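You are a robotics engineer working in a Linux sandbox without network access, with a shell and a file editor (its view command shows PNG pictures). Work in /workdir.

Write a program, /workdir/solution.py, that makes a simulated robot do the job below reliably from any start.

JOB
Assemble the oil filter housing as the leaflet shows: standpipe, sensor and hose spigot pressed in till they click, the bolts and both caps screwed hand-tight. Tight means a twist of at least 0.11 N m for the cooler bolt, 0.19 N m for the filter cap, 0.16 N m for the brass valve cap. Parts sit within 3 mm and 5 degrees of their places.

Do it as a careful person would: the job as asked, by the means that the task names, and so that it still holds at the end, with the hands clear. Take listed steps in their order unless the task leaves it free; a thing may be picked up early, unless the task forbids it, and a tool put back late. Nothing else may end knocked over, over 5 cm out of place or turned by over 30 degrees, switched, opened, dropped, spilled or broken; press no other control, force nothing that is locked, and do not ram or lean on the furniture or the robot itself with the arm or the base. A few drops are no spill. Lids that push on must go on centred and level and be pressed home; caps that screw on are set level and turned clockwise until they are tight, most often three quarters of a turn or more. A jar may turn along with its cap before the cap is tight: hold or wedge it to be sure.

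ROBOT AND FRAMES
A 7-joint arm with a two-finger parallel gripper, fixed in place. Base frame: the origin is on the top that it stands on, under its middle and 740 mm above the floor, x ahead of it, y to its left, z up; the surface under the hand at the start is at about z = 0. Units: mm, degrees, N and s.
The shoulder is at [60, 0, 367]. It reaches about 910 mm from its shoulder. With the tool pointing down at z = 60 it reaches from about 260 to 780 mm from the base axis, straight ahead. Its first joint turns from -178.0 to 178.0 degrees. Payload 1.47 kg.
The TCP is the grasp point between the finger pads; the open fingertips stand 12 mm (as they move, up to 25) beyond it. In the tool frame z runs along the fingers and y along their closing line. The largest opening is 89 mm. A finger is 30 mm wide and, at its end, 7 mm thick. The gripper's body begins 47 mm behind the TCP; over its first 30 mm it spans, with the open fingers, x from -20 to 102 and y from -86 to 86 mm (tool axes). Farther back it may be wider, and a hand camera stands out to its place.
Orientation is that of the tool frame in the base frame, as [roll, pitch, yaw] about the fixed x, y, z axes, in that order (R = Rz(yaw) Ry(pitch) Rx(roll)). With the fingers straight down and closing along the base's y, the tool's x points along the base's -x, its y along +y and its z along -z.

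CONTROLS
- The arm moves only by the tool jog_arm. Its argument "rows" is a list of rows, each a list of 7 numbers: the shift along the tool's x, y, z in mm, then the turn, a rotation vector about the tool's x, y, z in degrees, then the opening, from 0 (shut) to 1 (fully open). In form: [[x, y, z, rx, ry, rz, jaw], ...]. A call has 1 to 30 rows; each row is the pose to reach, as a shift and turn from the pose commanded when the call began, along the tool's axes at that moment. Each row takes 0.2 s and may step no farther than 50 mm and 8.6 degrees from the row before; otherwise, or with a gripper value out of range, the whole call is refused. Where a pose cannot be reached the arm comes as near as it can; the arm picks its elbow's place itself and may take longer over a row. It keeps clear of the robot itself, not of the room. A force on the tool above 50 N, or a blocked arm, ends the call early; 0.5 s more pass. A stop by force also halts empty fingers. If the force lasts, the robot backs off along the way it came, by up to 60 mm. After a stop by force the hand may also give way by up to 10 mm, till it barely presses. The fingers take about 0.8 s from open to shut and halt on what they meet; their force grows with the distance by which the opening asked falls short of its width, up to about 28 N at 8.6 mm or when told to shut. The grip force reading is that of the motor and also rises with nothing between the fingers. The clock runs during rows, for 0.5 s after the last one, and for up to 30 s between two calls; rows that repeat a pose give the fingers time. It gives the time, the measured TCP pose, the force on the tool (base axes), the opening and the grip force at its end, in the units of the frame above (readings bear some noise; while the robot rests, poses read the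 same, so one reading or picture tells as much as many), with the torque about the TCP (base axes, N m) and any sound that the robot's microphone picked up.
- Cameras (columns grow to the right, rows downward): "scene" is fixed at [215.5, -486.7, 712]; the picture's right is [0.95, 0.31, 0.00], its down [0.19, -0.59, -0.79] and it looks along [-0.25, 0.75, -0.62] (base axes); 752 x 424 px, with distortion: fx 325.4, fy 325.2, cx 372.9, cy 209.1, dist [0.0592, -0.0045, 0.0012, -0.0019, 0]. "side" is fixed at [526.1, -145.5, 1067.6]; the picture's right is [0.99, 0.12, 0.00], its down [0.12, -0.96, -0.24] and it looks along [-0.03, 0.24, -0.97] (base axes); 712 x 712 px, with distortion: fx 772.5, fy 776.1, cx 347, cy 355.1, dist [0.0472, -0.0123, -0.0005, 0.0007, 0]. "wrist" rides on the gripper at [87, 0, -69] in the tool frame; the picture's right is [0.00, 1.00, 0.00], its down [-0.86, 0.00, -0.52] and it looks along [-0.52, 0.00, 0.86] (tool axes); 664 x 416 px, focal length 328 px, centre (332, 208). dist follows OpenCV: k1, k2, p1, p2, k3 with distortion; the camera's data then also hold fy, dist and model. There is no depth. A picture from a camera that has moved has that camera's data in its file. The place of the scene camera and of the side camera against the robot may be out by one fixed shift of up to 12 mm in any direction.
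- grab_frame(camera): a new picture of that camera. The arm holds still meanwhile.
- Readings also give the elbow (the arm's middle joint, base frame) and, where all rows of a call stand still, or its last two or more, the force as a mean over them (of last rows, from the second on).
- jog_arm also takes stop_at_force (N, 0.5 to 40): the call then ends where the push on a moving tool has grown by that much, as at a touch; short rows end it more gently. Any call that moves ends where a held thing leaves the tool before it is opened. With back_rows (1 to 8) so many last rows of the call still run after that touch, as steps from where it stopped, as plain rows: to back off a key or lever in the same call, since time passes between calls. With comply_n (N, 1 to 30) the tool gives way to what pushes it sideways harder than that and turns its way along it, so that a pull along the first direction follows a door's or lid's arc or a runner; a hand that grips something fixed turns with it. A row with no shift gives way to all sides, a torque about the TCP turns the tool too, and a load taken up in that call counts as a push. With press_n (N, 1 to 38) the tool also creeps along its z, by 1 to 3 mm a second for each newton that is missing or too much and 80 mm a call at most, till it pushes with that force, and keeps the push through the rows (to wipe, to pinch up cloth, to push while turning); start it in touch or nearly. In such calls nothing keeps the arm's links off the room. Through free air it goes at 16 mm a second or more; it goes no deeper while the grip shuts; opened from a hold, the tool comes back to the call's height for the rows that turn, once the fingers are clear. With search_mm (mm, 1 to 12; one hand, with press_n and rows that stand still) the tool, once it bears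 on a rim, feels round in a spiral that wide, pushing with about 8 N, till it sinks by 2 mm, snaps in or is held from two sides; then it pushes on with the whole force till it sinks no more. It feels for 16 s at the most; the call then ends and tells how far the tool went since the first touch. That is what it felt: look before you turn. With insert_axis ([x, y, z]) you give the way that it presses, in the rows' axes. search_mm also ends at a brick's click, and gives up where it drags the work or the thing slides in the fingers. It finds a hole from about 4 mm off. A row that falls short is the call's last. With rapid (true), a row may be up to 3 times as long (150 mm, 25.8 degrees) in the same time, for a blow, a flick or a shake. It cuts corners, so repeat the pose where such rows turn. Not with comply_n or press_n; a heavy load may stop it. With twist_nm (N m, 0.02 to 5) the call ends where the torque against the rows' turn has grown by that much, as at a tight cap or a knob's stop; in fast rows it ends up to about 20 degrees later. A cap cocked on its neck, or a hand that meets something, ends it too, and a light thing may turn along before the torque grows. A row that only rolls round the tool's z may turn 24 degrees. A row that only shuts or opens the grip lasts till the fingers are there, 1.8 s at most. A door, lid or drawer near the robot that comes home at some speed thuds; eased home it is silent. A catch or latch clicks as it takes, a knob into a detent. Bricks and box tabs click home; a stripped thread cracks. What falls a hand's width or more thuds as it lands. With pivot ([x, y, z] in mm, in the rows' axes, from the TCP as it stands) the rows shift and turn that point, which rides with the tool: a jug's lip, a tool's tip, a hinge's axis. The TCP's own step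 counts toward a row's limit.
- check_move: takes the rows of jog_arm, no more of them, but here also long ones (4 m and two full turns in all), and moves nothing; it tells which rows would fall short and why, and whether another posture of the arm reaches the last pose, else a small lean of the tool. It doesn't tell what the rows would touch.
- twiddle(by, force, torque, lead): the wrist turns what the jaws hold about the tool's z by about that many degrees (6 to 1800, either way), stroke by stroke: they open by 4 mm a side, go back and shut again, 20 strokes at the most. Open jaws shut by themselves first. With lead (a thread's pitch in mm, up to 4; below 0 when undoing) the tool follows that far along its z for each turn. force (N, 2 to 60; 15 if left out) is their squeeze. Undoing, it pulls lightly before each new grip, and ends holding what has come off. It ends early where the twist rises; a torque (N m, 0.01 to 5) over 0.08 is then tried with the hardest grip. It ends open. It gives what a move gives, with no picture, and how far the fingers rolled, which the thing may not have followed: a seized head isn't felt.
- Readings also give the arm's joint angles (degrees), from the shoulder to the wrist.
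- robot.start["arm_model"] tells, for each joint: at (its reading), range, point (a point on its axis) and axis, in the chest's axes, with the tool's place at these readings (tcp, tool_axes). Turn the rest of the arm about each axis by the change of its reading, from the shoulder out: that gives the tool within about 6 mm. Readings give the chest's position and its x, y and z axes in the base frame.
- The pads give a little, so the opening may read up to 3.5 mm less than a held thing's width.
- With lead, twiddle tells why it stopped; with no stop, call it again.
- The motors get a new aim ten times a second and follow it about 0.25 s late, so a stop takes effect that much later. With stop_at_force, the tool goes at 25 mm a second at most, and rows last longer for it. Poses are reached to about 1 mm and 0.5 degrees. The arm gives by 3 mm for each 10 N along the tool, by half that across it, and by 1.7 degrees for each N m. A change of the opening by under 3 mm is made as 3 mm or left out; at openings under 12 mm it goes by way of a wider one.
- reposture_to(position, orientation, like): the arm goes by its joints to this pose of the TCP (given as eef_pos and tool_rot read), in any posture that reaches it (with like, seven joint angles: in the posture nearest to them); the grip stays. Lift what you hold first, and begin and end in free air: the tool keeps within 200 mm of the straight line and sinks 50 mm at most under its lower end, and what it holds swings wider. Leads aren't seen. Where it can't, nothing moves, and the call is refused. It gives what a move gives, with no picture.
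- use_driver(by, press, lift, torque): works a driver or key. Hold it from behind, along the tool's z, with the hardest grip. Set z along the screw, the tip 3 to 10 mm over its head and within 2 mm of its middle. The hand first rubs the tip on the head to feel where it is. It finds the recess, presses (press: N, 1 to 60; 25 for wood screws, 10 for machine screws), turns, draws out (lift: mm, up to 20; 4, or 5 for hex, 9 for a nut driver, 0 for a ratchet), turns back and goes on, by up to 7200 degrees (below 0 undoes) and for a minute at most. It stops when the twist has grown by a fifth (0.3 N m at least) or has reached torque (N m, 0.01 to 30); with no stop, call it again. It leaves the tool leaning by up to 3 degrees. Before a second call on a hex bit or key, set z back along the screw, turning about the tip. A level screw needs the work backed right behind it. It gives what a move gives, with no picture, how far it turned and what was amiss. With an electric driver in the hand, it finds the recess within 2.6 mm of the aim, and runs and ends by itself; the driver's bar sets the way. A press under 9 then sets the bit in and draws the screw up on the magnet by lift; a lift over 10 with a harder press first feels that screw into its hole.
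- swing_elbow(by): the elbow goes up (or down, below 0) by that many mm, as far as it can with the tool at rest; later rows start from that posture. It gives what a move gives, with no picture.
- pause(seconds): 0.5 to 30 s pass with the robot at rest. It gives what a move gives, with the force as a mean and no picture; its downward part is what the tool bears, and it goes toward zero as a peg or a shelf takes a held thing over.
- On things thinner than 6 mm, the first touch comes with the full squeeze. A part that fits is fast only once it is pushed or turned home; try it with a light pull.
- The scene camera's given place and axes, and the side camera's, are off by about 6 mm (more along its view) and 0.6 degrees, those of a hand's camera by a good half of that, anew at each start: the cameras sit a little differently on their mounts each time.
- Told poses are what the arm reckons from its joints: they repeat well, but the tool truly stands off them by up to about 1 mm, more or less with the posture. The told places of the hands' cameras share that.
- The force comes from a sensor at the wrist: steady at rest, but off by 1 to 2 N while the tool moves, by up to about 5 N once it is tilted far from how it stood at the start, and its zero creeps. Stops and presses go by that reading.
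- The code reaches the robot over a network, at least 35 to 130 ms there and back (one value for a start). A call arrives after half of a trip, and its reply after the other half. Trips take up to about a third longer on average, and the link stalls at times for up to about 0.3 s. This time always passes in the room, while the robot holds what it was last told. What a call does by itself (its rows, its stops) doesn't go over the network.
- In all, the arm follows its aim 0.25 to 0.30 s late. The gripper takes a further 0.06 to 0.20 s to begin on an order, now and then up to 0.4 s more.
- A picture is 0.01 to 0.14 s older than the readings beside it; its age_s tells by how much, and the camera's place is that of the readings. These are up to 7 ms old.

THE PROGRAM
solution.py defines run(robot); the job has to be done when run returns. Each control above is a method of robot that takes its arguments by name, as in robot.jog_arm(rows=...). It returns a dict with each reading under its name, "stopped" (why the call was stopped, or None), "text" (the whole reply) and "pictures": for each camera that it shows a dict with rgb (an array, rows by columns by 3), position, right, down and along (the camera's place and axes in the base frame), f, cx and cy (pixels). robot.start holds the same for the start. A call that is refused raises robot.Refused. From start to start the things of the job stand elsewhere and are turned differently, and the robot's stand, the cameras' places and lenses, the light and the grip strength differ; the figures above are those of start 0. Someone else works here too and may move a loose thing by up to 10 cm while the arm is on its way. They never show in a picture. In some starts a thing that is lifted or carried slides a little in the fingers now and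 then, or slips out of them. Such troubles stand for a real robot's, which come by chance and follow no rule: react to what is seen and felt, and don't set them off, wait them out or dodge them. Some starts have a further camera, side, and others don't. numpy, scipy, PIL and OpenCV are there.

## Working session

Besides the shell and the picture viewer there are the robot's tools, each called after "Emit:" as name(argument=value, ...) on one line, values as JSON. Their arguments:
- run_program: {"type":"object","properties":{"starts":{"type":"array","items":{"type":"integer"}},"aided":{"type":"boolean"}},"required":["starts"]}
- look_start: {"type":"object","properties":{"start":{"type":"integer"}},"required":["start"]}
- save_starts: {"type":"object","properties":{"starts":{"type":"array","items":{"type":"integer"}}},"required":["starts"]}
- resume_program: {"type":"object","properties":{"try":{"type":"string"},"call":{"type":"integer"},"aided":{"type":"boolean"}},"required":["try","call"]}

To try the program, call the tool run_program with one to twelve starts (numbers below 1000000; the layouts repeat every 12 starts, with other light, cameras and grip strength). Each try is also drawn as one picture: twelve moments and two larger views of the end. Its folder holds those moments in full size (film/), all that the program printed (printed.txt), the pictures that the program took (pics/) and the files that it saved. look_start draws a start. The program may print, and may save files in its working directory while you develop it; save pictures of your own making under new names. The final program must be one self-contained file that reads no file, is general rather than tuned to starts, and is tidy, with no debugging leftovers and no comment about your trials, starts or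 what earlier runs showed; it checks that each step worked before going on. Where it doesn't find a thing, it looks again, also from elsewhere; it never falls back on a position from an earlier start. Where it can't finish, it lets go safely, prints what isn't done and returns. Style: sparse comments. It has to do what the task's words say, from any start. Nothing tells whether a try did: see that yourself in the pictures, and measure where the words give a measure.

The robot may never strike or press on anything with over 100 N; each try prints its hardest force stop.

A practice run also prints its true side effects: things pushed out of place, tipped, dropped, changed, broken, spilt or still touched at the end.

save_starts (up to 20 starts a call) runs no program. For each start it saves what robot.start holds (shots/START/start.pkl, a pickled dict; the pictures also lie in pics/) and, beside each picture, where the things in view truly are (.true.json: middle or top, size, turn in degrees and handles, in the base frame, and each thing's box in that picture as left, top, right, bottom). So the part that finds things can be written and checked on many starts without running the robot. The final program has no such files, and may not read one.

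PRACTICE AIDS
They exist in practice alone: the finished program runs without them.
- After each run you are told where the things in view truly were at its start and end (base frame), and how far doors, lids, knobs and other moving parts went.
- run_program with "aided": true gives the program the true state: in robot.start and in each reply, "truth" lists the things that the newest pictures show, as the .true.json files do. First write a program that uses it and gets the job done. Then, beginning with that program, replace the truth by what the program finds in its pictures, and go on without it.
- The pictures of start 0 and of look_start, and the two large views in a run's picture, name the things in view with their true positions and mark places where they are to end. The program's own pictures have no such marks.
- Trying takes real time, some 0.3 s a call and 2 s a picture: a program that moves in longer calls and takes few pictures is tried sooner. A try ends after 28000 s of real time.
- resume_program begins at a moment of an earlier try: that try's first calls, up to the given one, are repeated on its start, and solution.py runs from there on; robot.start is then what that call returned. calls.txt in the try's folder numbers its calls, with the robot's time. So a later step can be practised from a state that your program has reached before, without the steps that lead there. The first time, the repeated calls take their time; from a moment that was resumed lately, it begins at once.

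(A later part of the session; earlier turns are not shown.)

```bash
cd /workdir && cat src/f_arm.py src/g_find.py
```

```text
# ---------------------------------------------------------------- driving the arm

class Arm:
    """The robot, with its last readings and the pose it was last told."""

    def __init__(self, robot, world):
        self.robot, self.world = robot, world
        self.rng = np.random.default_rng(1)
        self.mount = np.zeros(6)
        self.load = None
        self.clicked = False
        self.read(robot.start)
        self.aim = (self.p, self.R)
        self.opening = self.gap

    def read(self, reply):
        self.reply = reply
        self.p = np.array(reply["eef_pos"], float)
        self.R = Rotation.from_euler("xyz", reply["tool_rot"], degrees=True).as_matrix()
        self.q = np.array(reply["joint angles"], float)
        self.gap = float(reply["finger_gap"])
        self.force = np.array(reply["contact_force"], float)
        return reply

    def call(self, name, **arguments):
        before = self.p
        try:
            reply = self.read(getattr(self.robot, name)(**arguments))
        except self.robot.Refused as refusal:
            say("REFUSED", name, "from", self.q, "to", np.array(arguments.get("like", 0)), "p", self.p, np.array(arguments.get("position", 0)), self.load and self.load.kind)  #DBG
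            raise Failed(f"{name} was refused: {refusal}")
        trace(self, name, arguments)  #DBG
        self.clicked |= any("heard" in line and "snap" in line for line in reply["text"].splitlines())
        if self.load is not None and ("left the tool" in (reply["stopped"] or "") or self.gap < self.opening + 0.4):
            self.aim = (self.p, self.R)
            raise Dropped(self.load.kind, before, self.p)
        return reply

    def jog(self, poses, **options):
        """Run one row for each pose. Returns why the arm stopped early, or None."""
        p0, R0 = self.aim
        jaw = float(np.clip(self.opening / OPEN, 0, 1))
        rows = [[*map(float, R0.T @ (p - p0)), *map(float, turn_of(R0.T @ R)), jaw] for p, R in poses]
        stopped = self.call("jog_arm", rows=rows, **options)["stopped"]
        lost = stopped or "press_n" in options or norm(self.p - poses[-1][0]) > 14 + norm(self.force)
        self.aim = (self.p, self.R) if lost else poses[-1]
        return stopped

    def slide(self, p, R=None, step=25.0, rest=0, **options):
        """Move the tool along a straight line."""
        p0, R0 = self.aim
        spin = np.zeros(3) if R is None else turn_of(R @ R0.T)
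        count = int(np.clip(np.ceil(max(norm(p - p0) / step, norm(spin) / 6)), 1, 30 - rest))
        poses = [(p0 + (p - p0) * s, turn(spin * s) @ R0) for s in np.arange(1, count + 1) / count]
        return self.jog(poses + poses[-1:] * rest, **options)

    def lower(self, p, step, force=5.0):
        """Move along a line until something is touched. Tells whether it was."""
        while norm(p - self.aim[0]) > step * 28:
            if self.slide(self.aim[0] + unit(p - self.aim[0]) * step * 25, step=step, stop_at_force=force):
                return True
        return bool(self.slide(p, step=step, rest=1, stop_at_force=force))

    def relax(self):
        """Stop pushing: aim at where the tool is."""
        if norm(self.p - self.aim[0]) > 1.5:
            self.slide(self.p, step=5, rest=1)

    def back_out(self, move):
        """Leave the way that a move came in."""
        start = move.points[-1]
        offset = (self.aim[0] - start) * (1, 1, 0) if norm((self.aim[0] - start)[:2]) < 8 else 0
        for point, step in zip(move.points[-2::-1], (6, 15, 25)):
            if point[2] > self.aim[0][2] + 1:
                self.slide(point + offset, step=step)

    def set_gap(self, gap):
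        self.opening = float(np.clip(gap, 0, OPEN))
        self.jog([self.aim] * 3)

    def hand(self):
        return hand_balls(self.gap, self.load)

    def hop(self, q):
        p, R = (a[0] for a in tool_pose(q))
        orientation = Rotation.from_matrix(R @ turn((0.003, 0.004, 0))).as_euler("xyz", degrees=True)
        stopped = self.call("reposture_to", position=p.tolist(), orientation=orientation.tolist(), like=q.tolist())["stopped"]
        self.aim = (self.p, self.R) if stopped else (p, R)
        if stopped:
            raise Failed(f"the arm was stopped on its way: {stopped}")

    def go(self, goal):
        """Go to a posture by short joint moves round whatever is known to be in the way."""
        for attempt, margin in enumerate((16.0, 24.0, 10.0, 12.0)):
            path = Router(self.world.solids(), self.hand(), self.rng, margin).route(self.q, goal)
            if path is None:
                continue
            try:
                for q in self.stages(path, 1.0 if attempt == 0 else 0.5):
                    self.hop(q)
                    if apart(self.q, q) > 45:
                        break
                else:
                    return
            except Failed as trouble:
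                print("  route:", trouble)  #DBG
                if isinstance(trouble, Dropped) or "refused" not in str(trouble):
                    raise
        raise Failed("there is no free way for the arm")

    @staticmethod
    def stages(path, scale):
        """Cut a path into hops so short that the arm goes them as planned."""
        for a, b in zip(path, path[1:]):
            for count in range(1, 20):
                q = a + np.linspace(0, 1, 2 * count + 1)[:, None] * (b - a)
                p = tool_pose(q)[0]
                bow = norm(p[1::2] - (p[:-1:2] + p[2::2]) / 2).max()
                if np.abs((b - a) * (1, 1, 1, 1, 0.8, 1, 0.5)).max() / count < 50 * scale and bow < 35 * scale:
                    break
            yield from q[2::2]

    def view(self, camera="wrist"):
        reply = self.robot.grab_frame(camera=camera)
        view = self.make_view(reply["pictures"][camera], camera)
        keep_view(self, view, reply["pictures"][camera], camera)  #DBG
        return view

    def make_view(self, picture, camera):
        if camera != "wrist":
            return View(picture)
        view = View(picture, self.mount)
        R = view.told_axes @ CAMERA_AXES.T
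        view.tool = (self.p, self.R)
        for x, y, z, r in finger_balls(self.gap):
            centre = view.told + R @ ((x, y, z) - CAMERA_AT)
            depth = (centre - view.eye) @ view.axes[:, 2]
            if depth > 25:
                size = (r + 2.2) * view.focal[0] / depth * norm(centre - view.eye) / depth
                cv2.circle(view.free, tuple(int(c) for c in view.project(centre).round()), int(size), 0, -1)
        return view

    def look(self, target, distance, slants=(0, 15, 30), prefer=None, avoid=(), upper=25.0):
        """Take a picture of a point from about that distance, as nearly from the first slant as may be.

        prefer rates the camera's axes; avoid holds views whose line of sight is not to be repeated.
        """
        solids = self.world.solids()
        poses, costs = [], []
        for slant, scale in itertools.product(slants, (1.0, 1.25, 1.6)):
            for bearing in range(0, 360, 30) if slant else (0,):
                sight = -heading(bearing, 90 - slant)
                eye = target - sight * distance * scale
                if hidden(target[None], eye, solids + [COLUMN], upper)[0]:
                    continue
                again = sum(3 * max(0.0, 1 - angle(sight, target - v.eye) / 30) for v in avoid)
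                for roll in range(0, 360, 30):
                    axes = frame(sight, heading(roll)) @ turn(-EX * 6)
                    R = axes @ CAMERA_AXES.T
                    poses.append((eye - R @ CAMERA_AT, R))
                    costs.append(abs(slant - slants[0]) / 14 + (scale - 1) * 4 + again + (prefer(axes) if prefer else 0))
        if not poses:
            raise Failed("there is no line of sight")
        p, R = (np.array(a) for a in zip(*poses))
        q, cost = postures(p, R, 8.0)
        cost = cost + travel(self.q, q) / 90
        pick = cost.argmin(1)
        q, cost = q[np.arange(len(p)), pick], cost.min(1) + costs
        order = np.argsort(cost)[:np.isfinite(cost).sum()]
        tries = 0
        for i in range(0, len(order), 30):
            some = order[i:i + 30]
            for j in some[arm_clearance(q[some], solids + [BLANKET], self.hand()) > 12]:
                try:
                    self.go(q[j])
                    return self.view()
                except Failed:
                    tries += 1
                    if tries > 3:
                        raise
        raise Failed("there is no place to look from")


# ---------------------------------------------------------------- looking for things

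NEEDED = {"cooler": 1, "filter cap": 1, "filter": 1, "standpipe": 1, "brass cap": 1, "sensor": 1, "orange seal": 2,
          "green seal": 2, "spring": 1, "spigot": 1, "piston": 1, "bolt": 4}


class Scout:
    """Keeps the world's picture of the bench up to date."""

    def __init__(self, arm, world):
        self.arm, self.world = arm, world
        self.look = arm.look
        self.hints, self.ghosts = [], []

    def find_station(self):
        """Find the rack, the housing and the leaflet, and calibrate the hand camera."""
        arm, world = self.arm, self.world
        views = []
        for rack in self.rack_guesses():
            world.rack, world.housing = rack, Place(rack.at([-160, 85, 0]), rack.yaw)
            try:
                views = [self.look(world.housing.at([60, 0, 30]), 420, upper=120)]
            except Failed:
                continue
            score, housing = spot_housing(views[0], world.housing)
            if score > 0.7:
                break
        else:
            raise Failed("the housing was not found")
        quality, pos, R = register(views[0], housing_outline(), housing, 8, (0, -2, 2), [])
        world.housing = housing = Place(pos[:2], yaw_of(R[:, 0]))
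        views.append(self.look(housing.at([-60, 115, 10]), 430, (30, 15, 45), upper=120,
                               prefer=lambda axes: 2 * (1 - abs(axes[:, 0] @ housing.R[:, 0]))))
        world.leaflet = find_leaflet(views, housing, world.housing_solids() + STAND)
        close = []
        for slants in ((0, 15, 30), (35, 25, 15), (35, 25, 15), (35, 25, 15), (10, 25, 0)):
            close.append(self.look(housing.at([-15, -20, DECK]), 225, slants, avoid=close,
                                   prefer=lambda axes: sum(2 * max(0, axes[:, 0] @ v.axes[:, 0]) ** 2 for v in close)))
        arm.mount, world.housing = calibrate(close, housing, world.housing_solids()[-1:])
        views += close + [self.look(world.rack.at([81, 78, RACK_TOP]), 270)]
        for view in views:
            view.remount(arm.mount)
        quality, world.rack = fit_rack(views, world.rack, world.housing_solids() + STAND, 40)
        say("station", world.housing.origin, world.housing.yaw, "rack", round(quality, 2))  #DBG
        return views

    def rack_guesses(self):
        """Where the rack may be: first by the fixed cameras, then by a look round with the hand."""
        pictures = self.arm.robot.start["pictures"]
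        for camera in sorted(pictures):
            score, place = spot_rack(self.arm.make_view(pictures[camera], camera))
            if score > 0.7:
                yield place
        for bearing in (0, 45, 90, -45, -90):
            self.world.rack = self.world.housing = None
            try:
                views = [self.look(heading(bearing) * 520, 620, (15, 30), upper=120), self.arm.view("scene")]
            except Failed:
                continue
            for view in views:
                score, place = spot_rack(view)
                if score > 0.6:
                    yield place

    def missing(self, kinds):
        return [k for k in kinds if sum(p.kind == k for p in self.world.parts) < NEEDED[k]]

    def around(self, part):
        return [s for s in self.world.solids([part]) if s.distance(part.middle) < 250]

    def weigh(self, part, views, solids=None, least=0.5):
        """Fit a part to the nearest of the pictures that should show it."""
        solids = self.around(part) if solids is None else solids
        views = sorted(views, key=lambda v: norm(v.eye - part.middle))
        views = [v for v in views if norm(v.eye - part.middle) < 480 and v.shows(v.project(part.middle), -20)
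                 and rating(v, part, solids)[1] > least][:5]
        if not views:
            return part.moved(part.pos, part.R)
        stereo = max(angle(a.eye - part.middle, b.eye - part.middle) for a in views for b in views) > 20
        found = refine(views, part, solids, 2.5 if stereo else 0.7, 9 if part.lying and stereo else 0.1)
        rested = self.rested(found)
        if rested is not None:
            found = refine(views, rested, solids, 0.05, 0.1, (2, 1.5, 1.2))
        found.views = views
        return found

    def rested(self, part):
        """A lying part put down exactly on the level floor that it nearly rests on, or None."""
        floors = {self.world.floor(part.pos + part.axis * s) for s in np.linspace(0, part.length, 4)}
        rise = 90 - angle(part.axis, UP)
        if not part.lying or len(floors) > 1 or (part.kind != "bolt" and abs(rise - LYING[part.kind]) > 5):
            return None
        R = frame(heading(yaw_of(part.axis), rise if part.kind == "bolt" else LYING[part.kind]), UP)
        rested = resting(part.kind, part.middle, part.length / 2, R, floors.pop())
        return rested if abs(rested.middle[2] - part.middle[2]) < 2.5 else None

    def plausible(self, part):
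        """Whether a part could lie there: in nothing else, on something, and not ruled out before."""
        balls = part.balls()
        room = clearance(balls[:, :3] @ part.R.T + part.pos, balls[:, 3], self.world.solids([part], cup=False))
        return (-7.0 if part.kind in ("piston", "spring") else -3.5) < room.min() < 4.5 and self.trusted(part)

    def trusted(self, part):
        return sum(g.kind == part.kind and norm(g.middle - part.middle) < 10 for g in self.ghosts) < 2

    def examine(self, part, count=2, views=()):
        """Add pictures of a part from near, from across its axis if it lies."""
        across, views = np.cross(UP, part.axis), list(views)
        for _ in range(count):
            try:
                views.append(self.look(part.middle, 205 + part.radius, (25, 10, 38), avoid=views, upper=part.radius + 3,
                                       prefer=lambda axes: 2.5 * (across @ across * 0.42 - abs(axes[:, 2] @ across))))
            except Failed:
                break
        return views

    def match(self, part, views, stray=False):
        """The best fit to these pictures near a part's pose; a stray part may be turned any way."""
        solids, guesses = self.around(part), [part]
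        for view in views:
            guesses.append(search(view, part, 6, solids))
        if part.kind == "bolt" and part.lying:
            for rise, flip in ((15, 0), (-15, 0), (0, 180)):
                R = frame(heading(yaw_of(part.axis) + flip, rise), UP)
                guesses.append(search(views[0], part.posed(part.middle, R), 6, solids))
        found = max((self.weigh(guess, views, solids) for guess in guesses), key=lambda p: p.score)
        if stray and part.kind != "cooler" and len(views) > 1:
            other = tumbled(views, part, solids)
            say("tumbled", round(found.score, 2), round(other.score, 2), round(angle(other.axis, found.axis)), "tilt", round(angle(other.axis, UP)), off_truth(self.arm, other))  #DBG
            if other.score > found.score + 0.05:
                found, other.views = other, views
        return found

    def inspect(self, part):
        """Look at a known part again. Tells whether it is still there, and brings its pose up to date."""
        views = self.examine(part, 3 if part.stray else 1 + part.lying)
        if not views:
            return True
        found = self.match(part, views, part.stray)
        if found.score < 0.75:
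            views = self.examine(part, 1, views)
            found = self.match(part, views, part.stray)
        say("inspected", part.kind, round(found.score, 2), found.middle - part.middle, "rise", round(90 - angle(found.axis, UP)), off_truth(self.arm, found))  #DBG
        if found.score < (0.53 if norm(found.middle - part.middle) < 2.5 else 0.62):
            return False
        part.pos, part.R, part.score, part.views = found.pos, found.R, found.score, found.views
        return True

    def confirm(self, part, view):
        """The part as a picture taken just before the grip shows it, or None if it is not there."""
        solids = self.around(part)
        if rating(view, part, solids)[1] < 0.45:
            say("confirm: not in view")  #DBG
            return part
        guesses = [part, search(view, part, 5, solids)]
        found = max((refine([view], guess, solids, 0.05) for guess in guesses), key=lambda p: p.score)
        say("confirm", part.kind, round(found.score, 2), found.middle - part.middle, round(angle(found.axis, part.axis), 1))  #DBG
        if found.score < 0.5 or (part.lying and norm(found.middle - part.middle) > 3):
            return None
        if part.lying or part.kind == "cooler":
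            found = refine([view] + part.views[:2], part if part.lying else found, solids, 0.05, 0.1, (2.5, 1.5, 1.2))
        return found

    def review(self, where):
        """Make sure of the loose parts round a point at which the hand has met something."""
        for part in [p for p in self.world.parts if not p.fitted and norm(p.middle - where) < 200]:
            if not self.inspect(part):
                self.lose(part)

    def lose(self, part, where=None, spread=0.0):
        """Forget where a part is, but for a place to begin looking."""
        self.world.parts = [p for p in self.world.parts if p is not part]
        self.hints.append((part.kind, part.middle if where is None else where, spread))

    def doubt(self, part):
        """Forget a part that was not where it seemed to be; the second time, that place is ruled out."""
        self.ghosts.append(part)
        self.lose(part)

    def locate(self, kind):
        """The loose parts of a kind, at least one; whatever has been lost is looked for first."""
        for attempt in range(5):
            for part in self.world.loose(kind):
                if not part.inspected:
                    part.inspected = self.inspect(part)
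                    if not part.inspected:
                        self.lose(part)
            while self.hints:
                lost, where, spread = self.hints.pop()
                self.survey([lost], [], where * (1, 1, 0), 140 + min(spread, 150), True)
            if not self.world.loose(kind):
                self.survey([kind], [], unusual=True)
            if self.world.loose(kind) and all(p.inspected for p in self.world.loose(kind)):
                return self.world.loose(kind)
            if attempt and not self.world.loose(kind):
                break
        raise Failed(f"no {kind} was found")

    def take_stock(self, views):
        """Find all parts: first those that stand in the rack, then the rest."""
        for kind, seats in RACK_SEATS.items():
            for seat in seats:
                found = self.weigh(Part(kind, self.world.rack.at(seat), np.eye(3)), views)
                if found.score > 0.74 and norm(found.pos - self.world.rack.at(seat)) < 5:
                    self.accept(found)
        self.survey(list(NEEDED), views)

    def accept(self, part, inspected=False, stray=False):
        say("found", part.kind, round(part.score, 2), len(part.views), part.middle, off_truth(self.arm, part))  #DBG
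        part.inspected = not stray and (inspected or (not part.lying and part.kind != "cooler"))
        part.stray = stray
        self.world.parts.append(part)

    def survey(self, kinds, views, centre=None, reach=640, unusual=False):
        """Look over the bench, or round a point, until all parts of these kinds are known."""
        world = self.world
        cells, worth = self.cells(centre, reach)
        patience = 10 if centre is None else 3
        centre = world.housing.origin if centre is None else centre
        views, done, leads, doubtful = list(views), 0, [], []
        for _ in range(45):
            for view in views[done:]:
                worth *= np.where(self.covered(view, cells), 0.12, 1.0)
                for kind in self.missing(kinds) * unusual:
                    self.find_seated(kind, views)
                for kind in self.missing(kinds):
                    leads = self.sift(leads + candidates(view, kind, world, centre, reach, unusual), views, kind, unusual)
            done = len(views)
            if not self.missing(kinds):
                return
            leads = [p for p in leads if p.kind in self.missing(kinds) and self.plausible(p)
                     and all(p.kind != d.kind or norm(p.middle - d.middle) > 10 for d in doubtful)]
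            best = max(leads, key=lambda p: p.score, default=None)
            density = np.exp(-(norm(cells[:, None] - cells) / 110) ** 2) @ worth * np.sqrt(worth)
            if best is not None and patience and best.score > (0.7 if density.max() > 0.8 else 0.56):
                leads.remove(best)
                close = self.examine(best)
                views += close
                found = self.match(best, close, unusual) if close else best
                say("examined", found.kind, round(best.score, 2), round(found.score, 2), found.middle)  #DBG
                if found.score > 0.72 and self.plausible(found):
                    self.accept(found, True, unusual)
                else:
                    doubtful += [found, best.moved(best.pos, best.R)]
                    patience -= 1
            elif density.max() > 0.12:
                target = cells[density.argmax()]
                worth[norm(cells - target) < 40] *= 0.3
                try:
                    views.append(self.look(target, min(330, 200 + reach / 2), upper=3))
                except Failed:
                    worth[norm(cells - target) < 70] = 0
            else:
                break
        for part in sorted(doubtful, key=lambda p: -p.score):
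            if part.score > (0.58 if reach > 300 else 0.66) and self.missing([part.kind]) and self.plausible(part):
                self.accept(part, True, unusual)

    def find_seated(self, kind, views):
        """Look whether a part stands in one of the seats that should be empty."""
        for seat in self.world.open_seats(kind):
            part = seat.part
            if not any(map(seat.holds, self.world.loose(kind))) and any(norm(v.eye - part.middle) < 330 and rating(v, part, self.around(part))[1] > 0.3 for v in views):
                found = self.weigh(part, views, least=0.3)
                say("seat", kind, round(found.score, 2), found.pos - part.pos)  #DBG
                if found.score > 0.7 and norm(found.pos - part.pos) < 3 and self.trusted(found):
                    self.accept(found, True, kind in SEALS)

    def sift(self, leads, views, kind, unusual):
        """Weigh the new leads of a kind against all pictures, and take the sure ones as found."""
        keep = [p for p in leads if p.kind != kind]
        for part in sorted((p for p in leads if p.kind == kind), key=lambda p: -p.score):
            if part.score < 0.5 or any(p.kind == kind and norm(p.middle - part.middle) < 4 and p.axis @ part.axis > 0.9 for p in keep):
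                continue
            if not part.views:
                part = self.weigh(part, views)
            if part.score < 0.5 or not self.plausible(part):
                continue
            if part.score > (0.8 if len(part.views) > 1 else 0.88) and self.missing([kind]):
                self.accept(part, False, unusual)
            else:
                keep.append(part)
        return keep

    def cells(self, centre, reach):
        """Points where a part could lie, and how much each is worth a look."""
        world = self.world
        if centre is None:
            local = level_grid((-570, -360), (541, 361), 30, 0).reshape(-1, 3)
            cells, spread = world.housing.at(local), norm(local / (470, 290, 1))
        else:
            cells = level_grid(centre - reach, centre + reach + 1, 25, 0).reshape(-1, 3)
            spread = norm((cells - centre)[:, :2]) / reach * 1.25
        cells[:, 2] = [world.floor(c) + 10 for c in cells]
        keep = (clearance(cells, 0.0, world.solids()) > 4) & (spread < 1.35) & (norm(cells - SHOULDER) < 1050)
        if world.leaflet is not None:
            x, y, _ = world.leaflet.local(cells).T
            keep &= (y < 0) | (np.abs(x) > LEAFLET[0] / 2)
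        return cells[keep], np.exp(-spread[keep] ** 4)

    def covered(self, view, cells):
        around = cells[:, None] + ring(4) * 14
        seen = view.shows(view.project(around), 12).all(1) & (norm(cells - view.eye) < 430)
        if seen.any():
            solids = self.world.solids()
            inside = clearance(around[seen], 0.0, solids) < 2
            seen[seen] = (~hidden(around[seen], view.eye, solids) | inside).all(1)
        return seen
```

```bash
cd /workdir && cat src/a_base.py src/b_world.py src/y_debug.py; cat t_seq.py
```

```text
"""Assemble the oil filter housing in the leaflet's order.

Units are mm, degrees and N. A pose is a pair (position, rotation matrix) in the base frame.
"""
import copy
import functools
import itertools

import cv2
import numpy as np
from scipy.ndimage import map_coordinates
from scipy.optimize import least_squares
from scipy.spatial.transform import Rotation

EX, EY, UP = np.eye(3)


class Failed(Exception):
    """A step did not work."""


class Dropped(Failed):
    """The held part has left the fingers, somewhere on the way from one point to another."""

    def __init__(self, kind, start, end):
        super().__init__(f"the {kind} slipped out of the fingers")
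        self.where, self.spread = (start + end) / 2, norm(end - start) / 2


# ---------------------------------------------------------------- geometry

def norm(v):
    return np.linalg.norm(v, axis=-1)


def unit(v):
    v = np.asarray(v, float)
    return v / np.maximum(norm(v), 1e-9)[..., None]


def turn(vector):
    return Rotation.from_rotvec(np.asarray(vector, float), degrees=True).as_matrix()


def turn_of(R):
    return Rotation.from_matrix(R).as_rotvec(degrees=True)


def heading(yaw, rise=0.0):
    yaw, rise = np.radians(yaw), np.radians(rise)
    return np.array([np.cos(yaw) * np.cos(rise), np.sin(yaw) * np.cos(rise), np.sin(rise)])


def yaw_of(v):
    return float(np.degrees(np.arctan2(v[1], v[0])))


def angle(a, b):
    return float(np.degrees(np.arccos(np.clip(unit(a) @ unit(b), -1, 1))))


def frame(z, x=None):
    """The rotation with this z axis whose x axis lies nearest to x."""
    z = unit(z)
    x = np.asarray((EX if abs(z[0]) < 0.8 else EY) if x is None else x, float)
    x = unit(x - z * (x @ z))
    return np.column_stack([x, np.cross(z, x), z])


def swing(a, b):
    """The least rotation that takes direction a to b."""
    axis = np.cross(a, b)
    return turn((unit(axis) if norm(axis) > 1e-8 else frame(a)[:, 0]) * angle(a, b))


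def ring(count):
    t = np.linspace(0, 2 * np.pi, count, endpoint=False)
    return np.column_stack([np.cos(t), np.sin(t), 0 * t])


class Place:
    """An upright frame on the bench."""

    def __init__(self, origin, yaw):
        self.origin = np.array([origin[0], origin[1], origin[2] if len(origin) > 2 else 0.0], float)
        self.yaw = float(yaw)
        self.R = turn(UP * yaw)

    def at(self, points):
        return np.asarray(points, float) @ self.R.T + self.origin

    def local(self, points):
        return (np.asarray(points, float) - self.origin) @ self.R


# ---------------------------------------------------------------- pictures

# Weights of the logarithms of red, green and blue.
MIXES = {"light": (1 / 3, 1 / 3, 1 / 3), "dark": (-1 / 3, -1 / 3, -1 / 3), "orange": (1, -1, 0), "green": (-0.5, 1, -0.5),
         "blue": (-1, 0, 1), "grey": (-1, 0, 1), "yellow": (0.5, 0.5, -1), "purple": (0.5, -1, 0.5)}


class View:
    """A picture and its camera. mount is the camera's error on its bracket: shift and turn."""

    def __init__(self, picture, mount=None):
        self.rgb = np.ascontiguousarray(picture["rgb"])
        self.told = np.array(picture["position"], float)
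        axes = np.array([picture["right"], picture["down"], picture["along"]], float).T
        self.told_axes = Rotation.from_matrix(axes).as_matrix()
        self.focal = np.array([picture["f"], picture.get("fy", picture["f"])], float)
        self.centre = np.array([picture["cx"], picture["cy"]], float)
        self.dist = picture.get("dist")
        self.size = np.array(self.rgb.shape[1::-1])
        self.free = np.ones(self.rgb.shape[:2], np.uint8)
        self.remount(np.zeros(6) if mount is None else mount)

    def remount(self, mount):
        self.eye = self.told + self.told_axes @ mount[:3]
        self.axes = self.told_axes @ turn(mount[3:])

    def project(self, points):
        c = (np.asarray(points, float) - self.eye) @ self.axes
        xy = c[..., :2] / np.maximum(c[..., 2:], 1.0)
        if self.dist is not None:
            k1, k2, p1, p2 = self.dist[:4]
            xy = np.clip(xy, -2.2, 2.2)
            x, y = xy[..., 0], xy[..., 1]
            r2 = x * x + y * y
            k = 1 + k1 * r2 + k2 * r2 * r2
            xy = np.stack([x * k + 2 * p1 * x * y + p2 * (r2 + 2 * x * x),
                           y * k + 2 * p2 * x * y + p1 * (r2 + 2 * y * y)], -1)
        return xy * self.focal + self.centre

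    def shows(self, pixels, border=4):
        inside = ((pixels >= border) & (pixels < self.size - border - 1)).all(-1)
        u, v = np.moveaxis(np.clip(pixels, 0, self.size - 1).round().astype(int), -1, 0)
        return inside & (self.free[v, u] > 0)

    @functools.lru_cache(maxsize=6)
    def channels(self):
        return cv2.split(np.log(blur(self.rgb.astype(np.float32), 0.6) + 12))

    def map(self, name):
        """A one-channel version of the picture in which a certain look is high."""
        return sum(np.float32(w) * c for w, c in zip(MIXES[name], self.channels()))

    def flatten(self, image, grid):
        """Resample an image at a grid of points in the room; also tell which of them it shows."""
        pixels = self.project(grid).astype(np.float32)
        out = cv2.remap(image, pixels[..., 0], pixels[..., 1], cv2.INTER_LINEAR, borderMode=cv2.BORDER_REPLICATE)
        return out, self.shows(pixels)


def level_grid(low, high, step, z):
    x, y = np.meshgrid(np.arange(low[0], high[0], step), np.arange(low[1], high[1], step))
    return np.stack([x, y, np.full_like(x, z, dtype=float)], -1).astype(float)


def blur(image, sigma):
    return cv2.GaussianBlur(image, (0, 0), sigma)


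# ---------------------------------------------------------------- the things of the job

DECK = 43.7
LEDGE = 8.0
RACK_TOP = 26.0
FLANGE = 9.0
BORE = np.array([-145.0, 0.0])
BOSS = np.array([-89.0, -68.0])
BOSS_TOP = 53.0
RIM = 74.6

# Holes in the housing's frame: x, y and radius.
HOLES = {
    "orange seal": [(-32, -20, 11.4), (32, 20, 11.4)],
    "green seal": [(32, -20, 9.4), (-32, 20, 9.4)],
    "bolt": [(-66, 28, 4.4), (66, 28, 4.4), (-66, -28, 4.4), (66, -28, 4.4)],
    "sensor": [(-19, -68, 6.4)],
    "spigot": [(43, -68, 8.4)],
}

# Heights for each part: its foot when let go and when home, the mouth that it enters, and the rim
# that the fingers stay above; last, how far short of its rest it may be let go.
HEIGHTS = {
    "orange seal": (41, 38, DECK, DECK, 1), "green seal": (41, 38, DECK, DECK, 1),
    "cooler": (DECK, DECK, 52, 53, 0), "bolt": (44, 36, 53, 53, 3),
    "sensor": (31, 29.5, DECK, DECK, 5), "spigot": (32.5, 31, DECK, DECK, 5), "standpipe": (35.2, 34, RIM, RIM, 2),
    "piston": (44, 44, BOSS_TOP, BOSS_TOP, 0), "spring": (64, 64, 72, 64, 2), "brass cap": (50, 44, 83, BOSS_TOP, 0),
    "filter": (48, 48, 118, RIM, 0), "filter cap": (73, 64, 120, RIM, 0),
}
SEALS = ("orange seal", "green seal")
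PLACES = {**HOLES, "cooler": [(0, 0)], "standpipe": [BORE], "filter": [BORE], "filter cap": [BORE],
          "piston": [BOSS], "spring": [BOSS], "brass cap": [BOSS]}

# Level places on the housing's deck.
SPARE = [(12, -73), (67, 0), (0, 29), (-53, -73)]

# Where things stand in the rack's frame: x, y and the height of their foot.
RACK_SEATS = {
    "orange seal": [(0, 0, 26), (54, 0, 26)],
    "green seal": [(108, 0, 26), (162, 0, 26)],
    "piston": [(0, 104, 21)],
    "spring": [(162, 104, 21)],
    "brass cap": [(108, 156, 26)],
}

# Outlines of the round parts from foot to top: height along the axis, radius.
PROFILES = {
    "orange seal": [(0, 10.5), (14, 10.5)],
    "green seal": [(0, 8.5), (14, 8.5)],
    "bolt": [(0, 2.7), (1, 3.7), (18.8, 3.7), (18.8, 8.2), (20, 8.2), (20, 7.6), (30, 7.2)],
    "sensor": [(0, 4.3), (1.2, 5.4), (14.3, 5.4), (14.3, 11), (23.8, 11), (23.8, 9.1), (42, 8.5)],
    "spigot": [(0, 6.2), (1, 7.3), (13.7, 7.6), (13.7, 12.8), (17, 12.8), (17, 9), (48, 9)],
    "standpipe": [(0, 5.5), (1.2, 6.9), (10, 7), (10, 15), (14.3, 15), (14.3, 10.1), (75, 10.1), (84, 6.3)],
    "piston": [(0, 7), (20, 7), (20, 3.5), (28, 3.2)],
    "spring": [(0, 6.4), (19, 6.4)],
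    "brass cap": [(0, 14.5), (11, 14.5), (11, 13), (44, 13)],
    "filter": [(0, 23.5), (72, 23.5)],
    "filter cap": [(0, 28.3), (10.5, 28.3), (10.5, 32.5), (14.7, 32.5), (14.7, 29.6), (63.3, 28.8), (67.3, 23.6),
                   (67.3, 17.5), (80, 17.3)],
}
COOLER_PLATE = (78, 40)
COOLER_BLOCK = (37, 28.5)
COOLER_TOP = 47.0
LEAFLET = (420, 320)
LEAFLET_LEAN = 20.0


class Solid:
    """A box whose edges along its z are rounded; with full rounding, a cylinder."""

    def __init__(self, centre, R, half, corner=0.0):
        self.centre, self.R = np.asarray(centre, float), R
        self.half, self.corner = np.asarray(half, float), corner
        self.reach = np.abs(R) @ self.half

    def distance(self, points):
        d = np.abs((points - self.centre) @ self.R) - self.half
        x, y, z = d[..., 0] + self.corner, d[..., 1] + self.corner, d[..., 2]
        side = np.hypot(np.maximum(x, 0), np.maximum(y, 0)) + np.minimum(np.maximum(x, y), 0) - self.corner
        return np.hypot(np.maximum(side, 0), np.maximum(z, 0)) + np.minimum(np.maximum(side, z), 0)


def block(place, low, high, corner=0.0):
    low, high = np.array(low, float), np.array(high, float)
    return Solid(place.at((low + high) / 2), place.R, (high - low) / 2, corner)


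def pillar(place, xy, radius, low, high):
    return Solid(place.at([xy[0], xy[1], (low + high) / 2]), place.R, (radius, radius, (high - low) / 2), radius)


def clearance(points, radii, solids, limit=30.0):
    """How far each ball stands off the solids and the bench, up to the limit."""
    flat = points.reshape(-1, 3)
    radii = np.broadcast_to(radii, points.shape[:-1]).ravel()
    out = np.minimum(limit, flat[:, 2] - radii)
    span = radii + limit
    low, high = (flat - span[:, None]).min(0), (flat + span[:, None]).max(0)
    x, y, z = flat.T.copy()
    for s in solids:
        if (s.centre - s.reach > high).any() or (s.centre + s.reach < low).any():
            continue
        i = np.flatnonzero(np.abs(z - s.centre[2]) < span + s.reach[2])
        i = i[(np.abs(x[i] - s.centre[0]) < span[i] + s.reach[0]) & (np.abs(y[i] - s.centre[1]) < span[i] + s.reach[1])]
        if len(i):
            out[i] = np.minimum(out[i], s.distance(flat[i]) - radii[i])
    return out.reshape(points.shape[:-1])


def hidden(points, eye, solids, start=2.0):
    """Which points the solids hide from the eye."""
    flat = points.reshape(-1, 3)
    out = np.zeros(len(flat), bool)
    for s in solids:
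        o, d = (flat - s.centre) @ s.R, (eye - flat) @ s.R
        length = norm(d)
        d = d / length[:, None] + 1e-9
        a, b = (-s.half - o) / d, (s.half - o) / d
        near, far = np.maximum(np.minimum(a, b).max(1), start), np.minimum(np.maximum(a, b).min(1), length)
        i = np.flatnonzero((near < far) & ~out)
        if len(i):
            t = near[i, None] + (far - near)[i, None] * np.linspace(0.04, 0.96, 9)
            out[i] = s.distance(flat[i, None] + t[..., None] * (d[i] @ s.R.T)[:, None]).min(1) < -0.3
    return out.reshape(points.shape[:-1])


class Part:
    """A part with the middle of its foot at pos; the z of R points to its top."""

    def __init__(self, kind, pos, R):
        self.kind, self.pos, self.R = kind, np.array(pos, float), R
        self.fitted = False
        self.score = 0.0
        self.views = []
        self.inspected = self.stray = False
        self.misses = self.setbacks = 0

    @property
    def axis(self):
        return self.R[:, 2]

    @property
    def lying(self):
        return abs(self.axis[2]) < 0.7

    @property
    def length(self):
        return COOLER_TOP if self.kind == "cooler" else PROFILES[self.kind][-1][0]

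    @property
    def radius(self):
        return 85.0 if self.kind == "cooler" else max(r for _, r in PROFILES[self.kind])

    @property
    def middle(self):
        return self.pos + self.axis * self.length / 2

    def moved(self, pos, R):
        return Part(self.kind, pos, R)

    def posed(self, middle, R):
        return Part(self.kind, middle - R[:, 2] * self.length / 2, R)

    def solids(self):
        if self.kind == "cooler":
            return [Solid(self.pos + self.axis * FLANGE / 2, self.R, (*COOLER_PLATE, FLANGE / 2), 9),
                    Solid(self.middle, self.R, (*COOLER_BLOCK, COOLER_TOP / 2), 9)]
        out = []
        for (s0, r0), (s1, r1) in zip(PROFILES[self.kind], PROFILES[self.kind][1:]):
            if s1 > s0:
                r = (r0 + r1) / 2
                out.append(Solid(self.pos + self.axis * (s0 + s1) / 2, self.R, (r, r, (s1 - s0) / 2), r))
        return out

    def balls(self):
        """Balls that stand for the part while it is carried: x, y, z, radius in its own frame."""
        if self.kind == "cooler":
            return np.array([(x, y, 4.5, 4.5) for x in np.linspace(-74, 74, 11) for y in np.linspace(-36, 36, 6)])
        out = []
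        for s in Part(self.kind, (0, 0, 0), np.eye(3)).solids():
            r, z, h = s.half[0], s.centre[2], s.half[2]
            size = min(r, h, 6.0)
            for level in np.linspace(z - h + size, z + h - size, int(np.ceil(h / size / 1.5))):
                around = ring(10 if r > 12 else 6) * (r - size) if r > size + 0.5 else np.zeros((1, 3))
                out += [(x, y, level, size) for x, y, _ in around]
        return np.array(out)


class Seat:
    """Where a part is to stand."""

    def __init__(self, kind, place, xy, heights):
        rest, _, self.mouth, self.rim, self.least = heights
        self.part = Part(kind, place.at((xy[0], xy[1], rest)), place.R)
        self.round = kind != "cooler"

    def holds(self, part):
        return part.axis[2] > 0.9 and norm((part.pos - self.part.pos)[:2]) < 4 and abs(part.pos[2] - self.part.pos[2]) < 12


BASE = Place((0, 0), 0)
STAND = [
    block(BASE, (-138, -128, 68), (140, 216, 101)),
    pillar(BASE, (0, 0), 128, 0, 70),
    pillar(BASE, (-92, 172), 29, 100, 1400),
    pillar(BASE, (-92, 172), 44, 100, 118),
]
COLUMN = pillar(BASE, (60, 0), 52, 100, 330)
HEADROOM = 76.0
BLANKET = block(BASE, (-2000, -2000, -10), (2000, 2000, HEADROOM))


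class World:
    """What is known of the bench."""

    def __init__(self):
        self.housing = self.rack = self.leaflet = None
        self.parts = []

    def changed(self, gone, added=()):
        """A copy without some parts and with others."""
        world = copy.copy(self)
        world.parts = [p for p in self.parts if p not in gone] + list(added)
        return world

    def loose(self, kind):
        return [p for p in self.parts if p.kind == kind and not p.fitted]

    def fitted(self, kind):
        return [p for p in self.parts if p.kind == kind and p.fitted]

    def open_seats(self, kind):
        seats = [Seat(kind, self.housing, xy, HEIGHTS[kind]) for xy in PLACES[kind]]
        return [seat for seat in seats if not any(map(seat.holds, self.fitted(kind)))]

    def stands(self, kind):
        """Free places, on the deck or else on the cooler, where a part can be stood."""
        if self.fitted("cooler"):
            top = DECK + COOLER_TOP
            return [Seat(kind, self.housing, (0, 0), (top, top, 0, top, 0))]
        seats = [Seat(kind, self.housing, xy, (DECK, DECK, 0, DECK, 0)) for xy in SPARE]
        return [seat for seat in seats if all(norm(p.middle - seat.part.middle) > 28 for p in self.parts)]

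    def housing_solids(self, cup=True):
        h = self.housing
        out = [block(h, (-203, -98, 0), (97, 58, LEDGE), 6),
               block(h, (-124, -42, 0), (81, 42, DECK), 10),
               block(h, (-108, -89, 0), (63, -20, DECK), 12),
               pillar(h, BORE, 39, 0, DECK),
               pillar(h, BOSS, 10.5, DECK, BOSS_TOP)]
        out += [pillar(h, xy, 5.5, LEDGE, 12) for xy in itertools.product((-193, 87), (-88, 48))]
        return out + [pillar(h, BORE, 33.5, DECK, RIM)] * cup

    def room(self):
        out = list(STAND)
        if self.housing is None:
            return out
        out.append(block(self.housing, (-2000, 440, -100), (2000, 900, 2000)))
        if self.leaflet is None:
            return out + [block(self.housing, (-400, 130, 0), (260, 440, 150)),
                          block(self.housing, (-400, 180, 0), (260, 440, 310))]
        R = self.leaflet.R @ turn(-EX * LEAFLET_LEAN)
        w, h = LEAFLET[0] / 2 + 5, LEAFLET[1] / 2
        return out + [Solid(self.leaflet.origin + R @ (0, 6, h), R, (w, 10, h + 4)),
                      block(self.leaflet, (-w, 55, 0), (w, 215, 150))]

    def solids(self, without=(), cup=True):
        out = self.room()
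        if self.housing is not None:
            out += self.housing_solids(cup)
        if self.rack is not None:
            out.append(block(self.rack, (-27, -27, 0), (189, 183, RACK_TOP), 3))
        for part in self.parts:
            if part not in without:
                out += part.solids()
        return out

    def floor(self, point):
        """The height of the fixed surface under a point."""
        tops = [0.0]
        fixed = self.housing_solids(False)[:4] + [block(self.rack, (-27, -27, 0), (189, 183, RACK_TOP))]
        for s in fixed + [s for cooler in self.fitted("cooler") for s in cooler.solids()]:
            if s.distance(np.array([point[0], point[1], s.centre[2]])) < 0:
                tops.append(s.centre[2] + s.half[2])
        return max(tops)
import pickle, time  #DBG
np.set_printoptions(precision=2, suppress=True, linewidth=170)  #DBG
KEPT = []; T0 = time.time()  #DBG
TRACE = open("trace.txt", "w")  #DBG
COUNT = [0]  #DBG
def trace(arm, name, arguments):  #DBG
    r = arm.reply; COUNT[0] += 1  #DBG
    a = {k: v for k, v in arguments.items() if k not in ("rows", "position", "orientation", "like")}  #DBG
    extra = [l for l in r["text"].split("\n") if not l.startswith(("t:", "eef_pos", "tool_rot", "contact_force", "moment", "finger_", "joint", "elbow", "chest", "stop", "truth"))]  #DBG
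    dev = f"dev {np.abs(arm.q - arguments['like']).max():.0f}" if "like" in arguments else (np.array(arguments["rows"][-1]), len(arguments["rows"])) if "rows" in arguments else ""  #DBG
    if "like" in arguments and np.abs(arm.q - arguments["like"]).max() > 9: print("   DEVIATED", COUNT[0], "from", getattr(arm, "last_q", None), "like", np.array(arguments["like"]), "got", arm.q, file=TRACE)  #DBG
    arm.last_q = arm.q  #DBG
    with open("state.pkl", "ab") as f: pickle.dump(dict(call=COUNT[0], mount=arm.mount, opening=arm.opening, load=arm.load and (arm.load.kind, arm.load.pos, arm.load.R), places=[w and (w.origin, w.yaw) for w in (arm.world.housing, arm.world.rack, arm.world.leaflet)], parts=[(w.kind, w.pos, w.R, w.fitted) for w in arm.world.parts]), f)  #DBG
    print(COUNT[0], r["t"], f"w{time.time() - T0:.0f}", name[:7], dev, a, "p", arm.p, "F", arm.force, "M", r["moment"], "gap", arm.gap, r["finger_force"], (r["stopped"] or "")[:110], " | ".join(extra), file=TRACE, flush=True)  #DBG
def keep_view(arm, view, picture, camera):  #DBG
    COUNT[0] += 1  #DBG
    view.number = len(KEPT); KEPT.append(COUNT[0])  #DBG
    print(COUNT[0], "picture", view.number, camera, file=TRACE, flush=True)  #DBG
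    with open("views.pkl", "ab") as f:  #DBG
        pickle.dump(dict(call=COUNT[0], camera=camera, picture={**picture, "rgb": cv2.imencode(".png", picture["rgb"])[1]}, p=arm.p, R=arm.R, gap=arm.gap, q=arm.q, mount=arm.mount, load=arm.load and (arm.load.kind, arm.load.pos, arm.load.R), places=[w and (w.origin, w.yaw) for w in (arm.world.housing, arm.world.rack, arm.world.leaflet)], parts=[(w.kind, w.pos, w.R, w.fitted) for w in arm.world.parts], truth=arm.reply.get("truth")), f)  #DBG
def say(*words):  #DBG
    print("##", f"[{COUNT[0]}]", *words, file=TRACE, flush=True)  #DBG
def restore(job, run, call):  #DBG
    import glob  #DBG
    folder = glob.glob(f"/workdir/runs/{run}*")[0]; d = None  #DBG
    for name in ("views.pkl", "state.pkl"):  #DBG
        try:  #DBG
            with open(f"{folder}/{name}", "rb") as f:  #DBG
                while True:  #DBG
                    e = pickle.load(f)  #DBG
                    if e["call"] <= call + 1 and (d is None or e["call"] >= d["call"]): d = e  #DBG
        except (EOFError, FileNotFoundError): pass  #DBG
    w, arm = job.world, job.arm; COUNT[0] = call  #DBG
    w.housing, w.rack, w.leaflet = [p and Place(*p) for p in d["places"]]; arm.mount = d["mount"]  #DBG
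    for k, p, R, fitted in d["parts"]: w.parts.append(Part(k, p, R)); w.parts[-1].fitted = fitted  #DBG
    arm.load = d["load"] and Part(*d["load"]); arm.opening = d.get("opening", arm.gap)  #DBG
NAMES={'cooler bolt':'bolt','white standpipe':'standpipe','oil pressure sensor':'sensor','filter cap':'filter cap','oil filter':'filter','new oil cooler':'cooler','large orange seal':'orange seal','small green seal':'green seal','valve piston':'piston','valve spring':'spring','brass valve cap':'brass cap','hose spigot':'spigot'}  #DBG
def off_truth(arm, part):  #DBG
    T = [t for t in arm.reply.get("truth") or [] if NAMES.get(t["name"]) == part.kind]  #DBG
    if not T: return ""  #DBG
    t = min(T, key=lambda t: norm(part.middle - t["centre"]))  #DBG
    return f"<truth {(t['centre'] - part.middle).round(1).tolist()} tilt {t.get('tilt')}>"  #DBG
def resume(job):  #DBG
    import os  #DBG
    if os.path.exists("/workdir/resume.txt") and job.arm.reply["t"] > 5:  #DBG
        run, call = open("/workdir/resume.txt").read().split(); restore(job, run, int(call))  #DBG
def check_hold(job, seat):  #DBG
    arm, held = job.arm, job.arm.load; view = arm.view()  #DBG
    def pose_of(x):  #DBG
        R = arm.R @ turn(EY * x[3]) @ held.R  #DBG
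        return arm.p + arm.R @ (held.middle + x[:3]) - R[:, 2] * held.length / 2, R  #DBG
    x = fit_outline([view], outline_of(held.kind), pose_of, (1.5, 0.4, 1.5, 4), (4, 2.5, 1.5, 1.2))  #DBG
    arm.jog([arm.aim])  #DBG
    say("in hand", x.round(1), np.round(rating(view, held.moved(*pose_of(x * 0)), []), 2), np.round(rating(view, held.moved(*pose_of(x)), []), 2), off_truth(arm, held.moved(*pose_of(x * 0))))  #DBG
exec(open('/workdir/t_plan.py').read().split("if __name__")[0])
def make(L, prep=None):
    w=mkworld(W[L]); job=Job.__new__(Job); job.world=w; job.arm=FakeArm; pl=job.planner=Planner(FakeArm,w); out=[]; job.fetches=0
    class S:
        ghosts=[]
        def locate(k): return w.loose(k)
        def lose(p,*a): w.parts.remove(p)
        doubt=lose
        def inspect(p): return True
    job.scout=S
    globals()['say']=lambda *a:None
    def take(part,move,seated=False):
        w.parts.remove(part); job.taken=(part,move); out.append(f'{part.kind[:3]+part.kind[-2:]}:{move.cost:.0f}'); return move.grip
    def insert(grip,seat):
        assert pl.place(grip,seat); p=seat.part.moved(seat.part.pos,seat.part.R); w.parts.append(p); out[-1]+='^'*(not seat.mouth); return p
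    def fasten(p,seat):
        k=p.kind
        try:
            if k in THREADS: m,arc=pl.overhead(p,p.pos[2]+THREADS[k][3],THREADS[k][2]+12,True); out[-1]+=f'(s{m.cost:.0f},j{m.q[6]:.0f},a{arc})'
            elif k in SEALS: m,_=pl.overhead(p,DECK+1.5,GRIPPED[k][2]+8); out[-1]+=f'(p{m.cost:.0f})'
            elif k in PRESSES: m,_=pl.overhead(p,HEIGHTS[k][1]+p.length-1,0.); out[-1]+=f'(p{m.cost:.0f})'
            elif k in PINCHES: m,arc=pl.overhead(p,PINCHES[k][1],24.,True); out[-1]+=f'(n{m.cost:.0f},a{arc})'
        except Failed: out[-1]+='(NO OVERHEAD)'
        p.fitted=True; p.pos[2]=HEIGHTS[k][1]
    def put_down(seat,spots=()):
        part,taking=job.taken
        m=pl.lay_down(part,taking,job.next_seats(part,seat),spots); out[-1]+=' [ASIDE]'*bool(spots); h=m.grip.held; p=h.moved(m.points[-1]+m.R@h.pos,m.R@h.R)
        w.parts.append(settled(p)); out[-1]+='>'
    def drag(p,m,shift):
        q=resting(p.kind,p.middle+shift,p.length/2,p.R,w.floor(p.middle+shift)); p.pos=q.pos; out.append(f'DRAG {p.kind} {w.housing.R.T@shift} tilt {angle(m.R[:,2],-UP):.0f}')
    job.take,job.insert,job.fasten,job.put_down,job.drag=take,insert,fasten,put_down,drag
    return job,w,out
def play(job,w,out,kinds):
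    for kind in kinds:
        for i in range(14 if len(kinds)>1 else 6):
            if not w.open_seats(kind): break
            try: job.advance(kind)
            except Failed as e: out.append(f'FAIL {kind} {e}'); break
        else: out.append(f'LOOP {kind}')
def one(L):
    T=time.process_time(); job,w,out=make(L); play(job,w,out,ORDER)
    return f'{L} ({time.process_time()-T:.0f}s) '+' '.join(out)
if __name__=='__main__':
    from multiprocessing import Pool
    for l in Pool(2).imap(one,[int(a) for a in sys.argv[1:]] or range(12)): print(l,flush=True)
```

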